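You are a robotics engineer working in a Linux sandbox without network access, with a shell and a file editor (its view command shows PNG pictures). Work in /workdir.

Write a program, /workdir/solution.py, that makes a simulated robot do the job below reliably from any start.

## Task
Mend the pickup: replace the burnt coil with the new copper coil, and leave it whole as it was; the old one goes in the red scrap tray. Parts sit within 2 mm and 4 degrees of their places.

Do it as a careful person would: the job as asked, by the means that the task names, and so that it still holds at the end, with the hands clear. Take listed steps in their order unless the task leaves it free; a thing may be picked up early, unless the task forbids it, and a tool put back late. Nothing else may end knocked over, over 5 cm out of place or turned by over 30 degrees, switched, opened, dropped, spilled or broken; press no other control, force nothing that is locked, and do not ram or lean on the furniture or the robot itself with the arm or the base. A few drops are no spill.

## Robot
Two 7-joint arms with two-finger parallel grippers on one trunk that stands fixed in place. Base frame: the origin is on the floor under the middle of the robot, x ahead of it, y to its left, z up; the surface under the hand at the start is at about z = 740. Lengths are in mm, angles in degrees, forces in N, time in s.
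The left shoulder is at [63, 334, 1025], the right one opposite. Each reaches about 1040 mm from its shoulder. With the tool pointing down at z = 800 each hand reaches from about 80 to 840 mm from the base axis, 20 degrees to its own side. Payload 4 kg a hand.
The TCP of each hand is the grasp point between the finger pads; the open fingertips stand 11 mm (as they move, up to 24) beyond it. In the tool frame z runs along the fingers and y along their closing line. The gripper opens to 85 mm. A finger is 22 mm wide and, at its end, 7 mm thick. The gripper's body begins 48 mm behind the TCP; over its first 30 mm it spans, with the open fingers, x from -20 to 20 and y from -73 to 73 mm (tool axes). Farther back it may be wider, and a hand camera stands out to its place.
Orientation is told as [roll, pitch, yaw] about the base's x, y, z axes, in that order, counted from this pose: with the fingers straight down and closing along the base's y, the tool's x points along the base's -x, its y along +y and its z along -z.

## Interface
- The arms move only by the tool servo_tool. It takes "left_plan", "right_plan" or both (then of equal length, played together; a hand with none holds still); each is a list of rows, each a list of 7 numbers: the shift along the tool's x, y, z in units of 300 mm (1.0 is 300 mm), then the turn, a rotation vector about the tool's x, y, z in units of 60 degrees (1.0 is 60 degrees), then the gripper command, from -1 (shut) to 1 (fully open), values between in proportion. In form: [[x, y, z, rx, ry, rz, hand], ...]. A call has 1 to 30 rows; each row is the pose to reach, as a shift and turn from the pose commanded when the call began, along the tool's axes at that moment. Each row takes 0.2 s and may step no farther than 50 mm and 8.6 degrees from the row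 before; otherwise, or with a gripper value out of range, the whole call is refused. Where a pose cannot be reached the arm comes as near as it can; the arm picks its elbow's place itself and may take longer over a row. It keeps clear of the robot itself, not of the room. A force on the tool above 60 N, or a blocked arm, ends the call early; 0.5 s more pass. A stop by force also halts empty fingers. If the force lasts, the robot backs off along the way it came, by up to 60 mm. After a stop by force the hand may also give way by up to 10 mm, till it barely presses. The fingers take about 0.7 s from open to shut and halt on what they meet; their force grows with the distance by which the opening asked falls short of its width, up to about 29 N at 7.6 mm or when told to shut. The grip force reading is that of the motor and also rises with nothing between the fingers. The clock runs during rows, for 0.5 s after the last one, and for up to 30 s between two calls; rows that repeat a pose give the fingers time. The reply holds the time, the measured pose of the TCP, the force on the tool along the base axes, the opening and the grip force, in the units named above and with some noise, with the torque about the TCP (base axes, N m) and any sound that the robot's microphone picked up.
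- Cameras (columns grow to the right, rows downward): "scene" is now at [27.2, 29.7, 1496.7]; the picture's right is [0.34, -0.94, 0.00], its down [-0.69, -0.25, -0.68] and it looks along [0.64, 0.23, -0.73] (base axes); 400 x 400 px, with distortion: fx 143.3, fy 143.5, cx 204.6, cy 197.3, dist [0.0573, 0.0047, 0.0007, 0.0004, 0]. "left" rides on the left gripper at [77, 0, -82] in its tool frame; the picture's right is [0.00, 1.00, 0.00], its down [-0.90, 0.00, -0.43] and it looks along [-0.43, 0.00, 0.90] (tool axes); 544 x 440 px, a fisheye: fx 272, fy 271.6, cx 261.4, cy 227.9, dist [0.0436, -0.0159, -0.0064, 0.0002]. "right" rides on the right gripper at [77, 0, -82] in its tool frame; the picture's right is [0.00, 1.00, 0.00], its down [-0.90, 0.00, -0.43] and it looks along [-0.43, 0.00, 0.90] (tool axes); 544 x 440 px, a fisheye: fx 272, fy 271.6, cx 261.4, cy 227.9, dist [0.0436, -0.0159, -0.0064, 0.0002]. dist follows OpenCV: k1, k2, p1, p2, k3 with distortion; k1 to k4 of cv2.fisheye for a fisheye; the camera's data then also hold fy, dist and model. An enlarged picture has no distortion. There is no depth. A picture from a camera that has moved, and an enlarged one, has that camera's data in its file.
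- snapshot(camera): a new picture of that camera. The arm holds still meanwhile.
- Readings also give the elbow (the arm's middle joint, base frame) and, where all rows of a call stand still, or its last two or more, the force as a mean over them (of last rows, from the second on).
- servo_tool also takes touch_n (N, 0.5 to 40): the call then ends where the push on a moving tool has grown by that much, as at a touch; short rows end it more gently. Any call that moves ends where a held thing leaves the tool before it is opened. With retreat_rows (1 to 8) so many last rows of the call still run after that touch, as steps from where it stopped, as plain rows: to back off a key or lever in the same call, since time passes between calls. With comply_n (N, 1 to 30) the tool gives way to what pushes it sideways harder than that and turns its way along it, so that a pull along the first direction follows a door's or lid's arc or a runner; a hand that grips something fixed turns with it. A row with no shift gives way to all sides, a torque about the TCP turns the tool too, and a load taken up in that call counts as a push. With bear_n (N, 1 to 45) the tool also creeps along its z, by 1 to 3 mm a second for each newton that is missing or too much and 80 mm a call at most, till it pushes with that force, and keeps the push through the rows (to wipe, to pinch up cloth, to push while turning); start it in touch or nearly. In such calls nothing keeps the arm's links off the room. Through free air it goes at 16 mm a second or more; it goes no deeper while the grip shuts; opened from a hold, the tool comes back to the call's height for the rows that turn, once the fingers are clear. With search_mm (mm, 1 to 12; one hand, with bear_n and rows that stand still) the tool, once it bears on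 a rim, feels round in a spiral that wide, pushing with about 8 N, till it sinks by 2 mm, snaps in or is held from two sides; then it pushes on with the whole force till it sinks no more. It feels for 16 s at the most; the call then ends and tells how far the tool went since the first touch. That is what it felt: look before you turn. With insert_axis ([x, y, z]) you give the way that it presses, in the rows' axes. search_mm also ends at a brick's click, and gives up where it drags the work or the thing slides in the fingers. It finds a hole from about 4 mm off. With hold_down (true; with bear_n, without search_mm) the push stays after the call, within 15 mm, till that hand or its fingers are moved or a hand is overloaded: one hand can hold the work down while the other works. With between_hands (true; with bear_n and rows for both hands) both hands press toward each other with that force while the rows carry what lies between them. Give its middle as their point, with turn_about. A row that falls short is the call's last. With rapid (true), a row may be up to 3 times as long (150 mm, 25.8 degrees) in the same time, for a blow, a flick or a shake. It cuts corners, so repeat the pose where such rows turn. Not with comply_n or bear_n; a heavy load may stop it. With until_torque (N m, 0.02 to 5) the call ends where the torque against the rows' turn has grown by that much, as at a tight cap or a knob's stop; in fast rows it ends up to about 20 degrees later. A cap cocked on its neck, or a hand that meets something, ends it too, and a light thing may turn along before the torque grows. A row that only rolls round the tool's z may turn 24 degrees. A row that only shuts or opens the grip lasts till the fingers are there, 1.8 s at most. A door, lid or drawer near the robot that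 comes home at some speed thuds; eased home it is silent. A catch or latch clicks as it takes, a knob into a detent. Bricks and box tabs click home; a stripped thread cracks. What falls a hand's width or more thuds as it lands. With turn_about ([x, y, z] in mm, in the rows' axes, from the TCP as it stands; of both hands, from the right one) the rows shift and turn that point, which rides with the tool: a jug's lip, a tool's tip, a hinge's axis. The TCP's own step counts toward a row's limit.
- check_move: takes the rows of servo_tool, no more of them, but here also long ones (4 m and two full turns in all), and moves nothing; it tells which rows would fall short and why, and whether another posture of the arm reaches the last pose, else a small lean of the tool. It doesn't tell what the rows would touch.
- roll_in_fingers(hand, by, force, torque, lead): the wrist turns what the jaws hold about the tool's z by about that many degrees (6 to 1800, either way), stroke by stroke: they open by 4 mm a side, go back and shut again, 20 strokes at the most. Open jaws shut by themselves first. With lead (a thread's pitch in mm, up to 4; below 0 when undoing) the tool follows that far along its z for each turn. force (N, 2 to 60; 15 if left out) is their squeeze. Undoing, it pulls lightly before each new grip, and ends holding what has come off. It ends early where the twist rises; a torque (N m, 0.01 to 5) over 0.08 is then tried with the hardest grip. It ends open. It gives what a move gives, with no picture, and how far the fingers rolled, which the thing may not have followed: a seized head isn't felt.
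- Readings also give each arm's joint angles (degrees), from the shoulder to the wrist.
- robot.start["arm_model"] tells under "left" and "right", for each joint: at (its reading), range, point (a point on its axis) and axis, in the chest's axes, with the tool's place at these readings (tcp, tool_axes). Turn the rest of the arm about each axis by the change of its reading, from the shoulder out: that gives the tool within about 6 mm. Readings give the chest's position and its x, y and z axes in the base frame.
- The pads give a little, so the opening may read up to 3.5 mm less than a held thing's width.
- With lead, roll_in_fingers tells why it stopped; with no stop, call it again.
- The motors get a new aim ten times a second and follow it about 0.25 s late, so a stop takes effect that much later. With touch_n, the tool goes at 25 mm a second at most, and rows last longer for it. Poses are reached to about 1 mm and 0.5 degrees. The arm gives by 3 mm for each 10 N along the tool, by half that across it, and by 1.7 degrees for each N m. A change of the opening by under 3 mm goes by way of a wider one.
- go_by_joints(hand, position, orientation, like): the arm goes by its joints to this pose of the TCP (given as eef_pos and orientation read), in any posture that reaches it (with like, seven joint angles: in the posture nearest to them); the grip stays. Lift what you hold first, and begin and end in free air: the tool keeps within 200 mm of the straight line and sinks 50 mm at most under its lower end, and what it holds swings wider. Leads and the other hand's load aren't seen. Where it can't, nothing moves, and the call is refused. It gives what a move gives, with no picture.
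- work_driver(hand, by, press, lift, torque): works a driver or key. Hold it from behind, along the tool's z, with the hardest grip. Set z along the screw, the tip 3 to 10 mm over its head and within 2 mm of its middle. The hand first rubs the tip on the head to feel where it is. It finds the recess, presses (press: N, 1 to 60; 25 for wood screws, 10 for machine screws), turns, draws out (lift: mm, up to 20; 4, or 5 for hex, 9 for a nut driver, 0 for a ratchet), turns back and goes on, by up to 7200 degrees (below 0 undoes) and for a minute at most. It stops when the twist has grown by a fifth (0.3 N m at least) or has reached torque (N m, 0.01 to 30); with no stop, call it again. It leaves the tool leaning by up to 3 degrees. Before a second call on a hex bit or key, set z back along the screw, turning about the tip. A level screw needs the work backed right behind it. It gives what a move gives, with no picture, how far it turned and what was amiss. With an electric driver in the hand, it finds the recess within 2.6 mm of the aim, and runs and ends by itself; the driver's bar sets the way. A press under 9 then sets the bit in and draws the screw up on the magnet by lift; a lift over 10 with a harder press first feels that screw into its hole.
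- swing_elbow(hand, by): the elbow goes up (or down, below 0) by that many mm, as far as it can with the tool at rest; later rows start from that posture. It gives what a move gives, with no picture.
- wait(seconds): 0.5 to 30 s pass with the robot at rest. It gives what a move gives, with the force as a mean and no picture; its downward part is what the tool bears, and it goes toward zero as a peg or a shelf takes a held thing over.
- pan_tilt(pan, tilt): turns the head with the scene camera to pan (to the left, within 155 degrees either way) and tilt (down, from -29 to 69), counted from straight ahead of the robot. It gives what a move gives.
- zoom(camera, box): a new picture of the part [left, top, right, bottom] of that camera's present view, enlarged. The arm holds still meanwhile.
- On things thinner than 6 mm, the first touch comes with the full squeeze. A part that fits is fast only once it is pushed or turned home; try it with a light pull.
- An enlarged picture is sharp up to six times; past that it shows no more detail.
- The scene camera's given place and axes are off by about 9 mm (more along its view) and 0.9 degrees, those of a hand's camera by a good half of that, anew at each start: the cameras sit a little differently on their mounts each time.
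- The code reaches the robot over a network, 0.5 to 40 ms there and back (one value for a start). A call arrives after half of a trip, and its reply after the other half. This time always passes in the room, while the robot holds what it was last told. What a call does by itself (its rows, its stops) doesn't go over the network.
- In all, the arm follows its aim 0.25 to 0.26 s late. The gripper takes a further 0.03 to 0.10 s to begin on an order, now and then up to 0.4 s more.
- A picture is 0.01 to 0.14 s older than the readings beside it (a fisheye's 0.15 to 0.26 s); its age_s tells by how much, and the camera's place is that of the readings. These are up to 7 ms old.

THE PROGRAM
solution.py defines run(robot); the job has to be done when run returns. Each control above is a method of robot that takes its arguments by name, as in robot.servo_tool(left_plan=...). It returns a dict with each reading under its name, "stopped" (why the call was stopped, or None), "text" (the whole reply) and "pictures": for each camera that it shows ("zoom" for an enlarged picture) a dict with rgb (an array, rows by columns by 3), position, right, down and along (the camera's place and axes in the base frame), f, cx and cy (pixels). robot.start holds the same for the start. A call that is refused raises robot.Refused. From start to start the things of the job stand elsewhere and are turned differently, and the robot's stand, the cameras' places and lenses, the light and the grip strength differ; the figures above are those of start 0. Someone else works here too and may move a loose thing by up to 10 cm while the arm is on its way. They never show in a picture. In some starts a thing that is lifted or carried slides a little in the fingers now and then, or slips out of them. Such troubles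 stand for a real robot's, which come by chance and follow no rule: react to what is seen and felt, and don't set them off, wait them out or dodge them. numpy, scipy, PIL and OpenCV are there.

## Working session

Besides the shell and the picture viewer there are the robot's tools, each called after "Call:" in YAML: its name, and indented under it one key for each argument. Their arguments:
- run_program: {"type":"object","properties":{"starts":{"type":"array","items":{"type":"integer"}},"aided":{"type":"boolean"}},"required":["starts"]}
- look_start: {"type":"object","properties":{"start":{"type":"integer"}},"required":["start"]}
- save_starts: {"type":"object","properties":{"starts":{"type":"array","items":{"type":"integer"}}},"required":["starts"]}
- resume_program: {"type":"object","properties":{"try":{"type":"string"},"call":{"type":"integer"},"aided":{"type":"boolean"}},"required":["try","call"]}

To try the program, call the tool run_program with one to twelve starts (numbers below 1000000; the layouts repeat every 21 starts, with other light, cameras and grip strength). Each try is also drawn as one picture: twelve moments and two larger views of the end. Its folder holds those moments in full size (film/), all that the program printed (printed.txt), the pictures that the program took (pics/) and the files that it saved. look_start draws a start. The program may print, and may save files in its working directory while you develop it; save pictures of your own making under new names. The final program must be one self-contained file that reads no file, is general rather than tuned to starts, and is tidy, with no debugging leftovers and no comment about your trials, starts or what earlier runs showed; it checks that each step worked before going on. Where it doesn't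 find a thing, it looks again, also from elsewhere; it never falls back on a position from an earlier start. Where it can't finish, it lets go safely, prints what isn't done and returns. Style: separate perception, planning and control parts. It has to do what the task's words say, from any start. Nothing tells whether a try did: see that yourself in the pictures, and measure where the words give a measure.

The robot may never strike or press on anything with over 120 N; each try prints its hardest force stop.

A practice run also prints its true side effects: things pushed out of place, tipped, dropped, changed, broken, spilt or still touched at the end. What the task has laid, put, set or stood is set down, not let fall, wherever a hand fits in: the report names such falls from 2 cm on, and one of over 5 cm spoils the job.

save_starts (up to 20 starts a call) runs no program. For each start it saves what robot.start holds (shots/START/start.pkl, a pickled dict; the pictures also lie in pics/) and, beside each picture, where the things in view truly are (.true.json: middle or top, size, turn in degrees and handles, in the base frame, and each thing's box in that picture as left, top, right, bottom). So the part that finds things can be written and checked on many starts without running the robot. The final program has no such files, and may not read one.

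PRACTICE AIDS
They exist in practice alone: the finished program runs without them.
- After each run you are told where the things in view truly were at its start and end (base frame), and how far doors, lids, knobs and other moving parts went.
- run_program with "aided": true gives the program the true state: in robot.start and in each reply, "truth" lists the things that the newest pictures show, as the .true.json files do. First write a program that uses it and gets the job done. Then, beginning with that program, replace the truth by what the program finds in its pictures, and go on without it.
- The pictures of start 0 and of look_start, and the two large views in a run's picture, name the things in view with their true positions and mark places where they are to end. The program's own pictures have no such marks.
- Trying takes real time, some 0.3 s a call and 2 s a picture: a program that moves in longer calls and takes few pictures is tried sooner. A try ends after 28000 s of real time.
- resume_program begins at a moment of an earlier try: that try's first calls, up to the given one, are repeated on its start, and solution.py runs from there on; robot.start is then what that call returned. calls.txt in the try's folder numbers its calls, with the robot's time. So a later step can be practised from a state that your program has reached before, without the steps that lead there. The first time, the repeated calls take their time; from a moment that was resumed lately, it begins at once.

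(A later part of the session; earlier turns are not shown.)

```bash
            if not self.sight(part):
                self.search(part, last[:3, 3])
            elif max(apart(last, self.bench.places[part])) < 8:
                return self.bench.grasp(part, self.blocked_grasps)
        raise Mishap(f"the {part.name} cannot be made out from close by")

    def take(self, part):
        if self.held is part:
            return
        grasp = self.approach(part)
        if grasp.gap < -1:
            raise Mishap(f"the fingers do not fit beside the {part.name}")
        self.arm.set_opening(grasp.opening)
        self.hover(grasp.tool, least=20)
        ready = grasp.tool @ frame(z=-part.height - 2)
        blocked = self.arm.go(ready, step=4, touch_n=6)
        if not blocked:
            self.arm.settle(ready, within=0.7)
            blocked = self.arm.feel(grasp.tool, force=5)
        if blocked and self.arm.tool[2, 3] > grasp.tool[2, 3] + 3:
            self.blocked_grasps.append(grasp.tool)
            raise Mishap(f"the fingers met something on the way down to the {part.name}")
        self.arm.set_opening(0)
        if abs(self.arm.width - part.width) > 3.5:
            self.arm.set_opening(max(grasp.opening, min(self.arm.width + 6, FULL_OPENING)))
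            raise Mishap(f"the fingers missed the {part.name}")
        self.held = part
        self.in_hand = squared_by_pads(inverse(self.arm.tool) @ self.bench.places.pop(part))

    def lift(self, by):
        stopped = self.arm.go(raised(self.arm.tool, by), step=2.5)
        self.check_hold()
        if stopped:
            raise Mishap(f"the {self.held.name} does not come away")

    def let_go(self):
        part, self.held = self.held, None
        self.bench.places[part] = self.arm.tool @ self.in_hand
        self.arm.set_opening(part.width + 8)
        self.hover(self.arm.tool, least=25)

    def lay_down(self, spot):
        """Lower the held part till it touches, and let go."""
        tool = leaned_into_reach(spot @ inverse(self.in_hand))
        self.hover(tool)
        touched = self.arm.feel(raised(tool, -5), force=3)
        self.check_hold()
        if not touched or self.arm.tool[2, 3] > tool[2, 3] + 7:
            raise Mishap(f"the {self.held.name} did not come down where it should")
        self.let_go()

    def put_by(self):
        self.lay_down(self.bench.free_spot(self.held, self.arm.tool @ self.in_hand))

    def seat(self, push):
        """Bring the held part over the pins, slide it down them and press it home."""
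        part, seat = self.held, self.bench.seats[self.held]
        self.look_at_held()
        self.hover(seat @ inverse(self.in_hand))
        self.look_at_held()
        home = seat @ inverse(self.in_hand)
        self.arm.settle(raised(home, PIN_HEIGHT - PLATE_HEIGHT + 2), within=0.4)
        self.arm.feel(raised(home, -2), force=10)
        self.check_hold()
        self.arm.rest(8, bear_n=push)
        self.check_hold()
        if self.arm.tool[2, 3] > home[2, 3] + 1:
            raise Mishap(f"the {part.name} does not go down")

    # The steps

    def find_pickup(self):
        """Find the cover on its jig, and by looking at it from all sides, how the camera sits."""
        stow_right_arm(self.arm.robot)
        overviews = survey_poses()
        self.arm.go_by_joints(overviews[0])
        for pose in overviews:
            self.arm.go(pose, step=25)
            overview = self.arm.snapshot()
            seen = find_part(overview, COVER, NOMINAL_BENCH_Z)
            if seen:
                break
        else:
            raise Mishap("the pickup is nowhere to be seen")
        views, poses = [], []
        for pose in calibration_poses(seen.pose):
            self.arm.go(pose, step=25)
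            view = self.arm.close_up(apply(seen.pose, COVER.corners()), 18)
            close = find_part(view, COVER, NOMINAL_BENCH_Z)
            if close:
                views.append(view)
                poses.append(close.pose)
        if len(views) < 5:
            raise Mishap("the cover cannot be made out from close by")
        mount, cover, misfit = calibrate(views, poses)
        if misfit > 1.5:
            raise Mishap("the pictures of the cover do not agree")
        self.arm.mount = overview.mount = mount
        self.bench = Bench(cover)
        for part in (TRAY, NEW_COIL):
            seen = find_part(overview, part, self.bench.z)
            if seen:
                self.bench.places[part] = seen.pose
            else:
                self.search(part)
        self.bench.note_clutter(overview)

    def remove_cover(self):
        self.take(COVER)
        self.lift(PIN_HEIGHT - PLATE_HEIGHT + 4)
        self.look_at_held()
        self.put_by()

    def scrap_old_coil(self):
        if NEW_COIL not in self.bench.seats:
            seat = raised(self.bench.seats[COVER], OLD_COIL.height - COVER.height)
            self.bench.places[OLD_COIL] = seat
            self.approach(OLD_COIL)
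            self.bench.seats[NEW_COIL] = facing(seat, yaw_of(self.bench.places[OLD_COIL]))
        self.take(OLD_COIL)
        self.lift(PIN_HEIGHT - PLATE_HEIGHT + 4)
        self.look_at_held()
        self.lay_down(self.bench.tray_spot(self.in_hand))
        self.arm.snapshot()
        if not (self.sight(OLD_COIL) and self.bench.in_tray(OLD_COIL)):
            raise Mishap("the burnt coil does not lie in the tray")

    def fit_new_coil(self):
        self.take(NEW_COIL)
        self.seat(push=8)
        self.let_go()
        self.sight(NEW_COIL)

    def fit_cover(self):
        self.take(COVER)
        self.seat(push=25)
        self.let_go()
        self.sight(COVER)
        self.hover(self.arm.tool, least=60)


def run(robot):
    repair = Repair(robot)
    for step in (repair.find_pickup, repair.remove_cover, repair.scrap_old_coil,
                 repair.fit_new_coil, repair.fit_cover):
        for _ in range(4):
            try:
                step()
                break
            except Mishap as mishap:
                print(mishap)
        else:
            print("Not done:", step.__name__)
            return
    print("Done")
EOF
python3 - <<'EOF'
s=open('/workdir/src/c_planning.py').read()
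s=s.replace('''@dataclass
class Grasp:''','''def squared_by_pads(in_hand):
    """A part's pose in the tool's frame once the pads have centred it and turned it square."""
    along = unit(in_hand[:3, 0] * (1, 0, 1))
    across = np.array([0, np.sign(in_hand[1, 1]), 0])
    squared = frame(*in_hand[:3, 3] * (1, 0, 1))
    squared[:3, :3] = np.column_stack([along, across, np.cross(along, across)])
    return squared


@dataclass
class Grasp:''')
open('/workdir/src/c_planning.py','w').write(s)
EOF
cat > dev/harness.py <<'EOF'


# ======== development harness (not part of the final program) ========
import pickle as _pk, time as _tm, traceback as _tb, functools as _ft
_LOG = open('log.txt', 'w'); _VIEWS = []; _N = [0]; _D = [0]; _TR = {}
def _P(p): return '[%.1f %.1f %.1f | %.1f %.1f %.1f]' % (*p[:3, 3], *turn_of(inverse(levelled(p)) @ p)[:2], yaw_of(p))
def _log(*a): print('  ' * _D[0], *a, file=_LOG, flush=True)
def _s(v):
    if isinstance(v, Part): return v.name
    if isinstance(v, np.ndarray) and v.shape == (4, 4): return _P(v if v[2, 2] > 0 else v @ FINGERS_DOWN)
    if isinstance(v, Sighting): return '%s o%.2f h%.2f' % (_P(v.pose), v.outline, v.holes)
    if isinstance(v, Grasp): return '%s open %.0f gap %.1f cost %.1f' % (_s(v.tool), v.opening, v.gap, v.cost)
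    if isinstance(v, View): return 'view'
    if isinstance(v, (tuple, list)): return '(' + ', '.join(map(_s, v[:3])) + ')'
    if isinstance(v, float): return '%.2f' % v
    return str(v)[:40]
class _Robot:
    def __init__(s, r): s._r = r; s.start = r.start; s.Refused = r.Refused; s.last = r.start
    def __getattr__(s, n):
        f = getattr(s._r, n)
        def call(**k):
            try: r = f(**k)
            except s.Refused as e:
                _log('REFUSED', n, e); raise
            _N[0] += 1
            o = {a: b for a, b in k.items() if a not in ('left_plan', 'camera', 'like', 'position', 'orientation')}
            if 'left_eef_pos' in r:
                s.last = r
                ex = [x[:150] for x in r['text'].split('\n') if not x.startswith(('t:', 'left_', 'right_', 'chest', 'head', 'left joints', 'right joints'))]
                ex = ['TOUCH' if 'changed by as much' in x else x for x in ex]
                _log('#%d' % _N[0], n[:5], len(k.get('left_plan', '')), o or '', 't', r['t'], r['left_eef_pos'], r['left_orientation'], 'F', r['left_force'], 'w', r['left_gripper_width'], *ex)
            elif r.get('pictures'):
                _log('#%d' % _N[0], n, 'view', len(_VIEWS))
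                p = dict(list(r['pictures'].values())[0]); p['rgb'] = cv2.imencode('.png', p['rgb'])[1]
                _VIEWS.append(dict(pic=p, pos=s.last['left_eef_pos'], rpy=s.last['left_orientation'], call=_N[0], truth=r.get('truth'), mount=_ARM[0].mount, width=s.last['left_gripper_width']))
            for t in r.get('truth') or []:
                if t['name'] in ('copper coil', 'burnt coil', 'pickup cover', 'red scrap tray'):
                    v = (t['centre'], t['yaw'], t['tilt'])
                    if _TR.get(t['name']) != v: _TR[t['name']] = v; _log('      truth', t['name'], *v)
            return r
        return call
def _trace(f, name):
    @_ft.wraps(f)
    def g(*a, **k):
        _log('>', name, *[_s(x) for x in a if isinstance(x, (Part, np.ndarray))]); _D[0] += 1
        try: r = f(*a, **k)
        except Mishap as e:
            if not getattr(e, 'told', 0): _log('MISHAP', e); e.told = 1
            raise
        finally: _D[0] -= 1
        if r is not None: _log('<', name, _s(r))
        if name == 'look_at_held': _log('< held', _s(a[0].arm.tool @ a[0].in_hand), 'in hand', _s(FINGERS_DOWN @ a[0].in_hand))
        if name == 'sight' and r: _log('< at', _s(a[0].bench.places[a[1]]))
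        return r
    return g
for _n, _f in list(vars(Repair).items()):
    if callable(_f) and _n not in ('__init__', 'body', 'check_hold', 'travel', 'hover'): setattr(Repair, _n, _trace(_f, _n))
for _n in ('find_part', 'calibrate'): globals()[_n] = _trace(globals()[_n], _n)
_ARM = []; _ai = Arm.__init__
def _arm_init(s, r): _ai(s, r); _ARM[:] = [s]
Arm.__init__ = _arm_init
_run = run
def run(robot):
    t = _tm.process_time()
    try: _run(_Robot(robot))
    except Exception: _log(_tb.format_exc()); raise
    finally: _pk.dump(_VIEWS, open('views.pkl', 'wb')); _log('cpu', _tm.process_time() - t)
EOF
cat > build.sh <<'EOF'
#!/bin/sh
# build.sh [extra files appended for development]
cd /workdir; cat src/*.py "$@" > solution.py; python3 -m py_compile solution.py; rm -rf __pycache__
EOF
chmod +x build.sh; ./build.sh dev/harness.py
cat > dev/t4.py <<'EOF'
import glob,pickle,time
exec(''.join(open(f).read() for f in sorted(glob.glob('/workdir/src/*.py'))))
np.set_printoptions(precision=2, suppress=True, linewidth=200)
def V(s,m=NOMINAL_MOUNT):
    T=np.eye(4); T[:3,:3]=s['R']; T[:3,3]=s['tcp']; return View(s,T,m)
def P(p): return np.r_[p[:3,3],turn_of(inverse(levelled(p))@p)[:2],yaw_of(p)]
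ims=[]
for st in (7,8,9,12,18,13):
    S=pickle.load(open(f'runs/007_start{st}/shots.pkl','rb')); t=time.time()
    T={t['name']:t for t in S[0]['truth']}
    views=[V(s) for s in S if s['tag'].startswith('cal')]
    m,c,e=calibrate(views,[find_part(v,COVER,740).pose for v in views])
    b=Bench(c); v=V(S[0],m)
    for p,n in ((COVER,'pickup cover'),(NEW_COIL,'copper coil'),(TRAY,'red scrap tray')):
        s=find_part(v,p,b.z); print(st,n,T[n]['centre'],T[n]['yaw'],s and (P(s.pose),round(s.outline,2),round(s.holes,2)))
        if s and p is not COVER: b.places[p]=s.pose
    print('  old',find_part(v,OLD_COIL,b.z))
    b.note_clutter(v); sp=b.free_spot(COVER,c); b.places[COVER]=sp; t=time.time()
    g=b.grasp(NEW_COIL); print('  spot',P(sp),'grasp',P(inverse(b.places[NEW_COIL])@g.tool@FINGERS_DOWN),g.opening,g.gap,time.time()-t)
    im=v.sample(v.project(b.grid())).clip(0,255).astype(np.uint8)[...,::-1].copy(); im[b.to_clutter==0,0]=255
    cv2.circle(im,tuple(((sp[:2,3]-b.CORNER)/2).astype(int)[::-1].tolist()),23,(0,255,0)); ims.append(im)
cv2.imwrite('/tmp/m.png',np.vstack([np.hstack(ims[:3]),np.hstack(ims[3:])]))
EOF
python3 dev/t4.py | sed 's/np.float64//g'
```

```text
/dev/vda        252G  1.6G   80G   2% /
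7 pickup cover [755.0, 200.0, 780.0] -90.0 (array([753.91, 200.42, 792.15,  -1.99,   1.88, -89.5 ]), (0.97), (0.92))
7 copper coil [650.0, 383.0, 747.0] 133.0 (array([651.82, 383.19, 752.32,  -7.94,  -2.63, 133.29]), (1.0), (0.91))
7 red scrap tray [653.0, 173.0, 751.0] -38.0 (array([654.66, 174.22, 762.22,  -0.  ,  -0.  , 142.11]), (0.67), 1)
  old None
  spot [594.   308.   759.42   0.     0.   -90.31] grasp [22.   0.  14.1  0.  -0.  -0. ] 44.0 2.178310482972279 3.0476157665252686
8 pickup cover [755.0, 250.0, 780.0] -90.0 (array([756.47, 251.26, 788.71,   1.89,  -1.19,  90.4 ]), (1.0), (0.98))
8 copper coil [695.0, 190.0, 747.0] -126.0 (array([ 696.4 ,  190.23,  751.47,    6.32,    0.75, -125.49]), (0.64), (0.95))
8 red scrap tray [815.0, 400.0, 751.0] -90.0 (array([814.44, 400.93, 761.8 ,  -0.  ,   0.  ,  90.04]), (0.66), 1)
  old Sighting(pose=array([[ -0.87,  -0.47,   0.12, 166.68],
       [  0.39,  -0.83,  -0.4 , 678.11],
       [  0.29,  -0.3 ,   0.91, 746.71],
       [  0.  ,   0.  ,   0.  ,   1.  ]]), outline=(0.635593220338983), holes=1)
  spot [658.   284.   759.     0.     0.   -89.92] grasp [ 0.  -0.  14.1  0.  -0.   0. ] 44.0 1.6648758344684893 3.200045585632324
9 pickup cover [705.0, 250.0, 780.0] -90.0 (array([705.68, 250.58, 789.61,   4.49,  -1.34,  90.58]), (0.98), (0.86))
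9 copper coil [572.0, 248.0, 747.0] 139.0 (array([572.35, 248.72, 752.73,   1.95,  -0.89, 138.93]), (0.66), (0.88))
9 red scrap tray [718.0, 403.0, 751.0] -168.0 None
  old Sighting(pose=array([[  -0.15,   -0.99,    0.07,  286.8 ],
       [   0.98,   -0.14,    0.15, -186.53],
       [  -0.14,    0.09,    0.99,  767.51],
       [   0.  ,    0.  ,    0.  ,    1.  ]]), outline=(0.8813559322033898), holes=1)
  spot [626.   148.   759.53   0.     0.   -90.07] grasp [ 0.   0.  14.1  0.   0.  -0. ] 44.0 3.9950548790109224 2.804527521133423
12 pickup cover [705.0, 250.0, 780.0] -90.0 (array([706.54, 250.05, 788.43,   2.15,  -0.37,  90.08]), (1.0), (1.0))
12 copper coil [661.0, 126.0, 747.0] -175.0 (array([ 663.67,  122.16,  748.5 ,    3.39,    4.44, -171.41]), (0.81), (0.95))
12 red scrap tray [748.0, 358.0, 751.0] 149.0 (array([748.98, 357.75, 762.36,   0.  ,  -0.  , 149.42]), (0.6), 1)
  old Sighting(pose=array([[ -0.24,   0.84,   0.49, 763.56],
       [ -0.91,  -0.37,   0.18, -29.95],
       [  0.33,  -0.41,   0.85, 737.9 ],
       [  0.  ,   0.  ,   0.  ,   1.  ]]), outline=(0.7203389830508474), holes=1)
  spot [610.   252.   759.56   0.     0.    90.03] grasp [-8.  -0.  17.1 -0.   0.   0. ] 44.0 2.1485940714901517 2.972966194152832
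18 pickup cover [655.0, 300.0, 780.0] -90.0 (array([655.63, 299.81, 787.63,  -1.47,   0.87, -89.81]), (0.98), (0.98))
18 copper coil [604.0, 288.0, 747.0] 89.0 (array([604.55, 287.27, 754.86,   2.  ,  -2.35,  89.38]), (1.0), (0.88))
18 red scrap tray [715.0, 450.0, 751.0] -90.0 (array([715.48, 447.92, 761.65,   0.  ,  -0.  ,  89.83]), (0.84), 1)
  old Sighting(pose=array([[  -0.47,    0.87,    0.17,  -62.49],
       [  -0.84,   -0.5 ,    0.21, -356.42],
       [   0.26,   -0.04,    0.96,  750.38],
       [   0.  ,    0.  ,    0.  ,    1.  ]]), outline=(0.7033898305084746), holes=1)
  spot [514.   300.   758.85   0.     0.   -89.94] grasp [22.   1.5 17.1 -0.  -0.   0. ] 36.0 1.9786787268268426 2.9460761547088623
13 pickup cover [705.0, 250.0, 780.0] -90.0 (array([705.61, 250.22, 791.26,  -3.36,   2.18, -89.49]), (0.99), (0.66))
13 copper coil [494.0, 388.0, 747.0] -14.0 (array([490.08, 393.02, 739.83,  -0.96,   5.4 , -12.85]), (0.84), (0.83))
13 red scrap tray [782.0, 319.0, 751.0] -85.0 (array([781.55, 318.91, 762.31,  -0.  ,   0.  ,  95.4 ]), (0.65), 1)
  old Sighting(pose=array([[  0.08,  -1.  ,   0.02, 753.92],
       [  0.99,   0.09,   0.09,   6.45],
       [ -0.09,   0.01,   1.  , 780.18],
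       [  0.  ,   0.  ,   0.  ,   1.  ]]), outline=(0.6694915254237288), holes=1)
  spot [610.   252.   759.51   0.     0.   -90.1 ] grasp [-22.    0.   17.1   0.   -0.  180. ] 44.0 -4.278821415757648 2.9373044967651367
```

View /tmp/m.png

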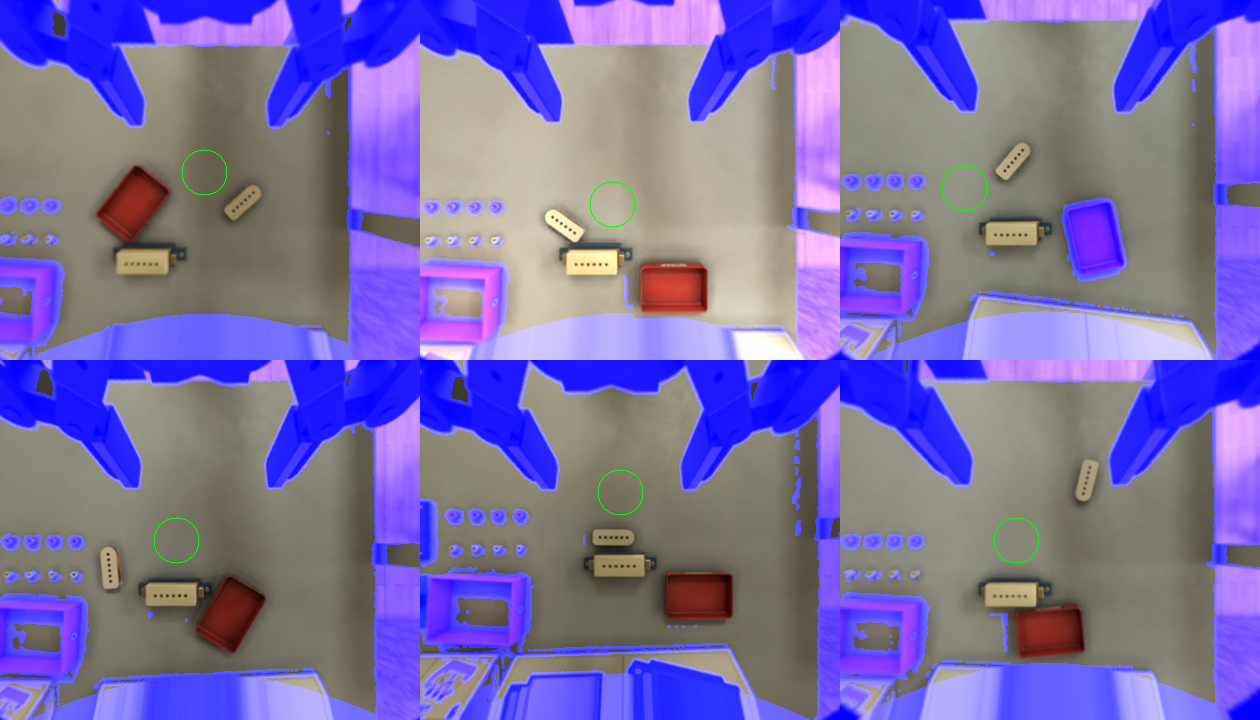

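```bash
cd /workdir && ls && cat build.sh && wc -l src/* dev/* && cat src/a_geometry.py
```

```text
build.sh
dev
pics
runs
shots
solution.py
src
start0
#!/bin/sh
# build.sh [extra files appended for development]
cd /workdir; cat src/*.py "$@" > solution.py; python3 -m py_compile solution.py; rm -rf __pycache__
  154 src/a_geometry.py
  289 src/b_perception.py
  234 src/c_planning.py
  107 src/d_control.py
  255 src/e_job.py
   51 dev/base.py
   57 dev/geo.py
   30 dev/geo2.py
   67 dev/harness.py
   10 dev/mont.py
   12 dev/ms.py
   29 dev/t1.py
   38 dev/t2.py
   14 dev/t3.py
   22 dev/t4.py
 1369 total
"""Mend a guitar pickup with the left arm.

The cover is pulled off and put by, the burnt coil is laid in the scrap tray, the copper coil is
slid over the six pole pins the same way round as the old one, and the cover is snapped back on.

Lengths are in mm, angles in degrees, forces in N. Poses are 4 x 4 matrices in the base frame.
A part's frame lies in the middle of its top face: x along it (to a coil's round end), z up.
"""
from dataclasses import dataclass
from itertools import product

import cv2
import numpy as np
from scipy.ndimage import maximum_filter
from scipy.optimize import least_squares
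from scipy.spatial import cKDTree
from scipy.spatial.transform import Rotation

# ----------------------------------------------------------------------------------------------
# Geometry
# ----------------------------------------------------------------------------------------------

UP = np.array([0.0, 0.0, 1.0])
FINGERS_DOWN = np.diag([-1.0, 1.0, -1.0, 1.0])
inverse = np.linalg.inv
norm = np.linalg.norm


def frame(x=0.0, y=0.0, z=0.0, rx=0.0, ry=0.0, rz=0.0):
    """The pose with this origin and this rotation vector."""
    pose = np.eye(4)
    pose[:3, :3] = Rotation.from_rotvec([rx, ry, rz], degrees=True).as_matrix()
    pose[:3, 3] = x, y, z
    return pose


def turn_of(pose):
    return Rotation.from_matrix(pose[:3, :3]).as_rotvec(degrees=True)


def yaw_of(pose):
    return np.degrees(np.arctan2(pose[1, 0], pose[0, 0]))


def tilt_of(pose):
    return np.degrees(np.arccos(np.clip(pose[2, 2], -1, 1)))


def levelled(pose):
    return frame(*pose[:3, 3], rz=yaw_of(pose))


def raised(pose, by):
    return frame(z=by) @ pose


def at_height(pose, z):
    return raised(pose, z - pose[2, 3])


def turned(pose, rotation, about):
    """The pose after a turn (rotation vector, base axes) about a point."""
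    return frame(*about, *rotation) @ frame(*-about) @ pose


def apply(pose, points):
    return np.asarray(points, float) @ pose[:3, :3].T + pose[:3, 3]


def unit(vectors):
    return vectors / np.maximum(norm(vectors, axis=-1, keepdims=True), 1e-9)


def wrapped(angle):
    return (angle + 180) % 360 - 180


def facing(pose, yaw):
    """The pose as it is or end for end, whichever points more nearly along yaw."""
    return pose if abs(wrapped(yaw_of(pose) - yaw)) <= 90 else pose @ frame(rz=180)


def apart(first, second):
    """Distance and angle between two poses."""
    change = inverse(first) @ second
    return norm(change[:3, 3]), norm(turn_of(change))


# ----------------------------------------------------------------------------------------------
# The things of the job
# ----------------------------------------------------------------------------------------------

PIN_PITCH = 10.4
PIN_ROW = (np.arange(6) - 2.5) * PIN_PITCH


class Part:
    """A block with rounded corners, and the points and normals of the edges of its top face."""

    def __init__(self, name, size, corners, fillet=0.0, hole=0.0):
        self.name, self.fillet, self.hole = name, fillet, hole
        self.length, self.width, self.height = size
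        self.symmetric = corners[0] == corners[1]
        outline = self._outline(corners)
        rims = self._rims() if hole else []
        edges = np.array(outline + rims)
        self.points = np.pad(edges[:, :2], ((0, 0), (0, 1)))
        self.normals = np.pad(edges[:, 2:], ((0, 0), (0, 1)))
        self.on_hole = np.arange(len(edges)) >= len(outline)

    def _outline(self, corners):
        half_x, half_y, spacing = self.length / 2, self.width / 2, self.length / 40
        edges = []
        for (end, radius), side in product(zip((-1, 1), corners), (-1, 1)):
            corner_x, corner_y = half_x - radius, half_y - radius
            quarter = [(x, half_y, 0, 1) for x in np.arange(spacing / 2, corner_x, spacing)]
            quarter += [(half_x, y, 1, 0) for y in np.arange(spacing / 2, corner_y, spacing)]
            for angle in np.arange(spacing / radius / 3, np.pi / 2, spacing / radius / 1.5):
                c, s = np.cos(angle), np.sin(angle)
                quarter.append((corner_x + radius * c, corner_y + radius * s, c, s))
            edges += [(end * x, side * y, end * nx, side * ny) for x, y, nx, ny in quarter]
        return edges

    def _rims(self):
        angles = np.linspace(0, 2 * np.pi, 16, endpoint=False)
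        return [(x + self.hole / 2 * c, self.hole / 2 * s, -c, -s)
                for x in PIN_ROW for c, s in zip(np.cos(angles), np.sin(angles))]

    def corners(self):
        return np.array(list(product((-self.length / 2, self.length / 2),
                                     (-self.width / 2, self.width / 2), (-self.height, 0))))

    def contour(self, eye):
        """The edge points, with those of the outline moved to the silhouette seen from eye."""
        upper = self.points - self.fillet * (self.normals + UP)
        away = np.sum((upper - eye) * self.normals, axis=1, keepdims=True) + self.fillet
        centres = np.where(away > 0, upper, upper - (self.height - 2 * self.fillet) * UP)
        silhouette = centres + self.fillet * unit(abs(eye[2]) * self.normals + away * UP)
        return np.where(self.on_hole[:, None], self.points, silhouette)


COVER = Part("cover", (87.0, 37.0, 19.2), (3.0, 3.0), fillet=3.0, hole=5.4)
NEW_COIL = Part("copper coil", (80.0, 30.0, 14.0), (7.5, 15.0), hole=5.8)
OLD_COIL = Part("burnt coil", (80.0, 30.0, 14.0), (7.5, 15.0))
TRAY = Part("scrap tray", (125.0, 85.0, 22.0), (8.0, 8.0))

TRAY_WALL, TRAY_FLOOR = 3.0, 4.0

# Heights over the bench of the pickup's base plate and pin tops, and the blocks that make up the
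# bare pickup in its jig: length, width, height.
PLATE_HEIGHT, PIN_HEIGHT = 30.0, 47.5
JIG_BLOCKS = ((144, 24, 8), (100, 44, 14), (92, 37, PLATE_HEIGHT), (110, 18, 37),
              (57, 5, PIN_HEIGHT))
```

```bash
cd /workdir && cat src/b_perception.py
```

```text
# ----------------------------------------------------------------------------------------------
# Perception
# ----------------------------------------------------------------------------------------------

NOMINAL_MOUNT = frame(77, 0, -81, ry=-25.5) @ frame(rz=90)
MOUNT_SPREAD = np.array([4, 4, 8, 0.5, 0.5, 0.5])

# How far a fit may take a part from its first guess: x, y, z and the turns about them.
FLAT = np.array([30, 30, 0.001, 0.001, 0.001, 20])
LEVEL = np.array([30, 30, 30, 0.001, 0.001, 20])
FREE = np.array([30, 30, 30, 10, 10, 20])
GRIPPED = np.array([10, 1, 10, 0.5, 10, 1])


class View:
    """A picture of the hand camera, with the pose of the tool that carried it."""

    def __init__(self, picture, tool, mount):
        self.image = cv2.GaussianBlur(np.asarray(picture["rgb"], np.float32), (0, 0), 0.8)
        self.focal = np.array([picture["f"], picture.get("fy", picture["f"])], float)
        self.centre = np.array([picture["cx"], picture["cy"]], float)
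        self.tool, self.mount = tool, mount
        self.fisheye = picture.get("model") == "fisheye"
        if self.fisheye:
            self.angles = np.linspace(0, 1.3, 400)
            self.radii = self.angles * np.polyval([*picture["dist"][::-1], 1], self.angles ** 2)

    @property
    def camera(self):
        return self.tool @ self.mount

    def pixels_of(self, local):
        """Where points given in the camera's frame lie in the picture."""
        if self.fisheye:
            angle = np.arctan2(norm(local[..., :2], axis=-1), local[..., 2])
            plane = unit(local[..., :2]) * np.interp(angle, self.angles, self.radii)[..., None]
        else:
            plane = local[..., :2] / np.maximum(local[..., 2:], 1.0)
        return plane * self.focal + self.centre

    def project(self, points):
        return self.pixels_of(apply(inverse(self.camera), points))

    def rays(self, pixels):
        plane = (np.asarray(pixels, float) - self.centre) / self.focal
        if self.fisheye:
            angle = np.interp(norm(plane, axis=-1), self.radii, self.angles)
            plane = unit(plane) * np.tan(angle)[..., None]
        local = np.concatenate([plane, np.ones_like(plane[..., :1])], axis=-1)
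        return unit(local) @ self.camera[:3, :3].T

    def on_plane(self, pixels, z):
        rays, eye = self.rays(pixels), self.camera[:3, 3]
        return eye + rays * (z - eye[2]) / np.minimum(rays[..., 2:], -0.05)

    def scale_at(self, point):
        """Pixels to a millimetre."""
        return self.focal[0] / norm(point - self.camera[:3, 3])

    def shows(self, pixels, margin=2):
        size = np.array(self.image.shape[1::-1])
        return np.all((pixels >= margin) & (pixels < size - 1 - margin), axis=-1)

    def sample(self, pixels, image=None):
        """The picture's values at a list or a grid of pixels."""
        grid = np.float32(pixels if pixels.ndim == 3 else pixels[None])
        values = cv2.remap(self.image if image is None else image, grid, None, cv2.INTER_CUBIC,
                           borderMode=cv2.BORDER_REPLICATE)
        return values if pixels.ndim == 3 else values[0]


@dataclass
class Edges:
    """Points of a part, and the edges found for them in a picture."""
    points: np.ndarray
    pixels: np.ndarray
    normals: np.ndarray
    found: np.ndarray

    def misses(self, view, part_in_camera):
        drawn = view.pixels_of(apply(part_in_camera, self.points))
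        return np.sum((drawn - self.pixels) * self.normals, axis=1) * self.found


@dataclass
class Sighting:
    """A part's pose, and the shares of its outline and holes that the picture bears out."""
    pose: np.ndarray
    outline: float
    holes: float

    @property
    def score(self):
        return self.outline + self.holes

    @property
    def sure(self):
        return self.outline > 0.55 and self.holes > 0.55


def draw_part(view, part, pose):
    """A part's contour points, with their pixels and their normals in the picture."""
    points = part.contour((inverse(pose) @ view.camera)[:3, 3])
    pixels = view.project(apply(pose, points))
    along = unit(view.project(apply(pose, points + 0.1 * np.cross(UP, part.normals))) - pixels)
    return points, pixels, along[:, ::-1] * [-1, 1]


def find_edges(view, part, pose, reach):
    """Look across each edge of a part, up to reach pixels either way, for a step in the picture."""
    points, pixels, normals = draw_part(view, part, pose)
    offsets = np.arange(-np.ceil(reach) - 1, np.ceil(reach) + 1.1, 0.5)
    profile = view.sample(pixels[:, None] + normals[:, None] * offsets[:, None])
    slope, offsets = profile[:, 2:] - profile[:, :-2], offsets[1:-1]
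    step = np.where(part.on_hole[:, None], -slope.mean(axis=2), norm(slope, axis=2) / np.sqrt(3))
    before, middle, after = step[:, :-2], step[:, 1:-1], step[:, 2:]
    peaks = np.where((middle >= before) & (middle > after) & (middle > 1.5), middle, 0)
    best = np.arange(len(points)), np.argmax(peaks * np.exp(-(offsets[1:-1] / reach) ** 2), axis=1)
    bend = np.minimum(before[best] - 2 * middle[best] + after[best], -1e-6)
    shift = offsets[1:-1][best[1]] + 0.25 * np.clip((before[best] - after[best]) / bend, -1, 1)
    return Edges(points, pixels + normals * shift[:, None], normals,
                 (peaks[best] > 0) & view.shows(pixels))


def softened(misses, scale):
    """Misses made to count for little once they are well over scale."""
    return np.sign(misses) * np.sqrt(np.log1p((misses / scale) ** 2))


def fit_part(view, part, guess, spread, slack=2.0):
    """Draw a part onto its edges in a picture, from a guess that is within slack of them."""
    scale = view.scale_at(guess[:3, 3])
    in_camera = inverse(view.camera) @ guess
    change = np.zeros(6)
    for reach in np.maximum(np.array([slack, slack / 2, slack / 4, 0.3]) * scale, 1.5):
        edges = find_edges(view, part, guess @ frame(*change * spread), reach)

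        def errors(trial):
            misses = edges.misses(view, in_camera @ frame(*trial * spread))
            return np.r_[softened(misses, reach / 4), 2 * trial]

        change = least_squares(errors, change, x_scale="jac", max_nfev=12).x
    pose = guess @ frame(*change * spread)
    edges = find_edges(view, part, pose, max(0.6 * scale, 2.5))
    misses = edges.misses(view, inverse(view.camera) @ pose)
    met = edges.found & (abs(misses) < max(0.2 * scale, 0.8))
    return Sighting(pose, met[~part.on_hole].mean(), met[part.on_hole].mean() if part.hole else 1)


def fit_either_way(view, part, guess, spread, slack=2.0):
    """The better fit of a part as guessed or end for end."""
    turns = (0,) if part.symmetric else (0, 180)
    fits = [fit_part(view, part, guess @ frame(rz=turn), spread, slack) for turn in turns]
    return max(fits, key=lambda fit: fit.score)


def dark_spots(view, diameter):
    """Middles of the round dark spots of about this many pixels."""
    shade = np.log(view.image.mean(axis=2) + 25)
    sigma = max(diameter / 3.3, 1.0)
    smooth = cv2.GaussianBlur(shade, (0, 0), sigma)
    xx, yy, xy = (cv2.Sobel(smooth, -1, dx, dy) / 4 for dx, dy in ((2, 0), (0, 2), (1, 1)))
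    depth = sigma ** 2 * ((xx + yy) / 2 - np.hypot((xx - yy) / 2, xy))
    peaks = (depth == maximum_filter(depth, int(2 * sigma) * 2 + 1)) & (depth > 0.02)
    spots = []
    for row, column in np.argwhere(peaks[1:-1, 1:-1]) + 1:
        patch = depth[row - 1:row + 2, column - 1:column + 2]
        shifts = [(a - c) / min(2 * (a - 2 * b + c), -1e-9) for a, b, c in (patch[1], patch[:, 1])]
        spots.append(np.add((column, row), shifts))
    return np.reshape(spots, (-1, 2))


def hole_rows(view, z):
    """The pixels of each row of six evenly spaced holes that lies at about this height."""
    middle = view.on_plane(np.array(view.image.shape[1::-1]) / 2, z)
    spots = dark_spots(view, NEW_COIL.hole * view.scale_at(middle))
    if len(spots) < 6:
        return []
    places = view.on_plane(spots, z)
    tree, rows = cKDTree(places), {}
    for pair in tree.query_pairs(1.6 * PIN_PITCH):
        for row in (list(pair), list(pair[::-1])):
            while len(row) < 6:
                step = places[row[-1]] - places[row[-2]]
                miss, following = tree.query(places[row[-1]] + step)
                if miss > 0.25 * norm(step):
                    break
                row.append(following)
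            if len(row) == 6:
                rows[frozenset(row)] = spots[row]
    return list(rows.values())


def level_row(view, pixels):
    """The pose of a level row of holes; their known pitch tells how far off it is."""
    eye = view.camera[:3, 3]
    slope, middle = np.polyfit(PIN_ROW, view.on_plane(pixels, eye[2] - 1) - eye, 1)
    return frame(*eye + middle / norm(slope), rz=np.degrees(np.arctan2(slope[1], slope[0])))


def calibrate(views, poses):
    """The camera's mount and the cover's pose that agree best with several views of the cover."""
    guess = levelled(poses[-1])
    edges = [find_edges(view, COVER, facing(pose, yaw_of(guess)), 2.0)
             for view, pose in zip(views, poses)]

    def unpack(trial):
        return NOMINAL_MOUNT @ frame(*trial[:6]), guess @ frame(*trial[6:9], rz=trial[9])

    def misses(trial):
        mount, cover = unpack(trial)
        return np.concatenate([found.misses(view, inverse(view.tool @ mount) @ cover)[found.found]
                               for view, found in zip(views, edges)])

    solution = np.zeros(10)
    for scale in (100, 3, 0.8):
        solution = least_squares(
            lambda trial: np.r_[softened(misses(trial), scale), 3 * trial[:6] / MOUNT_SPREAD],
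            solution).x
    return *unpack(solution), np.median(abs(misses(solution)))


def balanced(view):
    """The picture's red, green and blue as shares of those of the grey bench."""
    colours = view.image[::3, ::3].reshape(-1, 3)
    greys = colours[(colours.max(axis=1) < 1.4 * colours.min(axis=1)) & (colours[:, 1] > 60)]
    bench = np.median(greys if len(greys) > 200 else colours, axis=0)
    return np.moveaxis((view.image + 3) / (bench + 3), 2, 0)


def colour_mask(view, part):
    """Where the picture has the red of the tray or the dark brown of the burnt coil."""
    red, green, blue = balanced(view)
    if part is TRAY:
        return (red > 2 * green) & (green - blue < 0.15 * (red - blue)) & (red > 0.25)
    return ((red > 1.1 * green) & (red < 1.7 * green) & (green < 1.45 * blue)
            & (green < 0.7) & (green > 0.12))


def colour_patches(view, part, z):
    """Level poses at this height for the patches of about a part's colour and size."""
    mask = cv2.morphologyEx(np.uint8(colour_mask(view, part)), cv2.MORPH_OPEN, np.ones((5, 5)))
    poses = []
    for contour in cv2.findContours(mask, cv2.RETR_EXTERNAL, cv2.CHAIN_APPROX_NONE)[0]:
        places = np.float32(view.on_plane(contour[:, 0], z)[:, :2])
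        middle, (first, second), angle = cv2.minAreaRect(places)
        if 0.35 < cv2.contourArea(places) / (part.length * part.width) < 2.2:
            poses.append(frame(*middle, z, rz=angle if first > second else angle + 90))
    return poses


def best_of(sightings):
    """The best of the sightings that are sure, or None."""
    return max((seen for seen in sightings if seen and seen.sure),
               key=lambda seen: seen.score, default=None)


def find_cream_part(view, part, z):
    """The cover or the copper coil: both are found by their holes and told apart by outline."""
    other = NEW_COIL if part is COVER else COVER
    sightings = []
    for row in hole_rows(view, z):
        guess = level_row(view, row)
        if abs(guess[2, 3] - z) < 70:
            seen = fit_either_way(view, part, guess, FREE)
            if seen.score > fit_either_way(view, other, guess, FREE).score:
                sightings.append(seen)
    return best_of(sightings)


def find_part(view, part, bench_z):
    """Find a part anywhere in a picture; None if it does not show."""
    top = bench_z + part.height
    if part.hole:
        return find_cream_part(view, part, top + 15)
    spread = FLAT if part is TRAY else FREE
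    return best_of(fit_either_way(view, part, guess, spread, slack)
                   for guess in colour_patches(view, part, top) for slack in (3, 8))


def plain_bench(view, places):
    """Which places of a level grid show as bare bench: even and grey."""
    red, green, blue = np.log(balanced(view))
    shade = cv2.GaussianBlur(green, (0, 0), 1.0)
    slope = np.hypot(cv2.Sobel(shade, -1, 1, 0), cv2.Sobel(shade, -1, 0, 1)) / 8
    plain = (slope < 0.025) & (abs(red - green) + abs(blue - green) < 0.18) & (green > -0.8)
    pixels = view.project(places)
    return (view.sample(pixels, np.float32(plain)) > 0.5) & view.shows(pixels)
```

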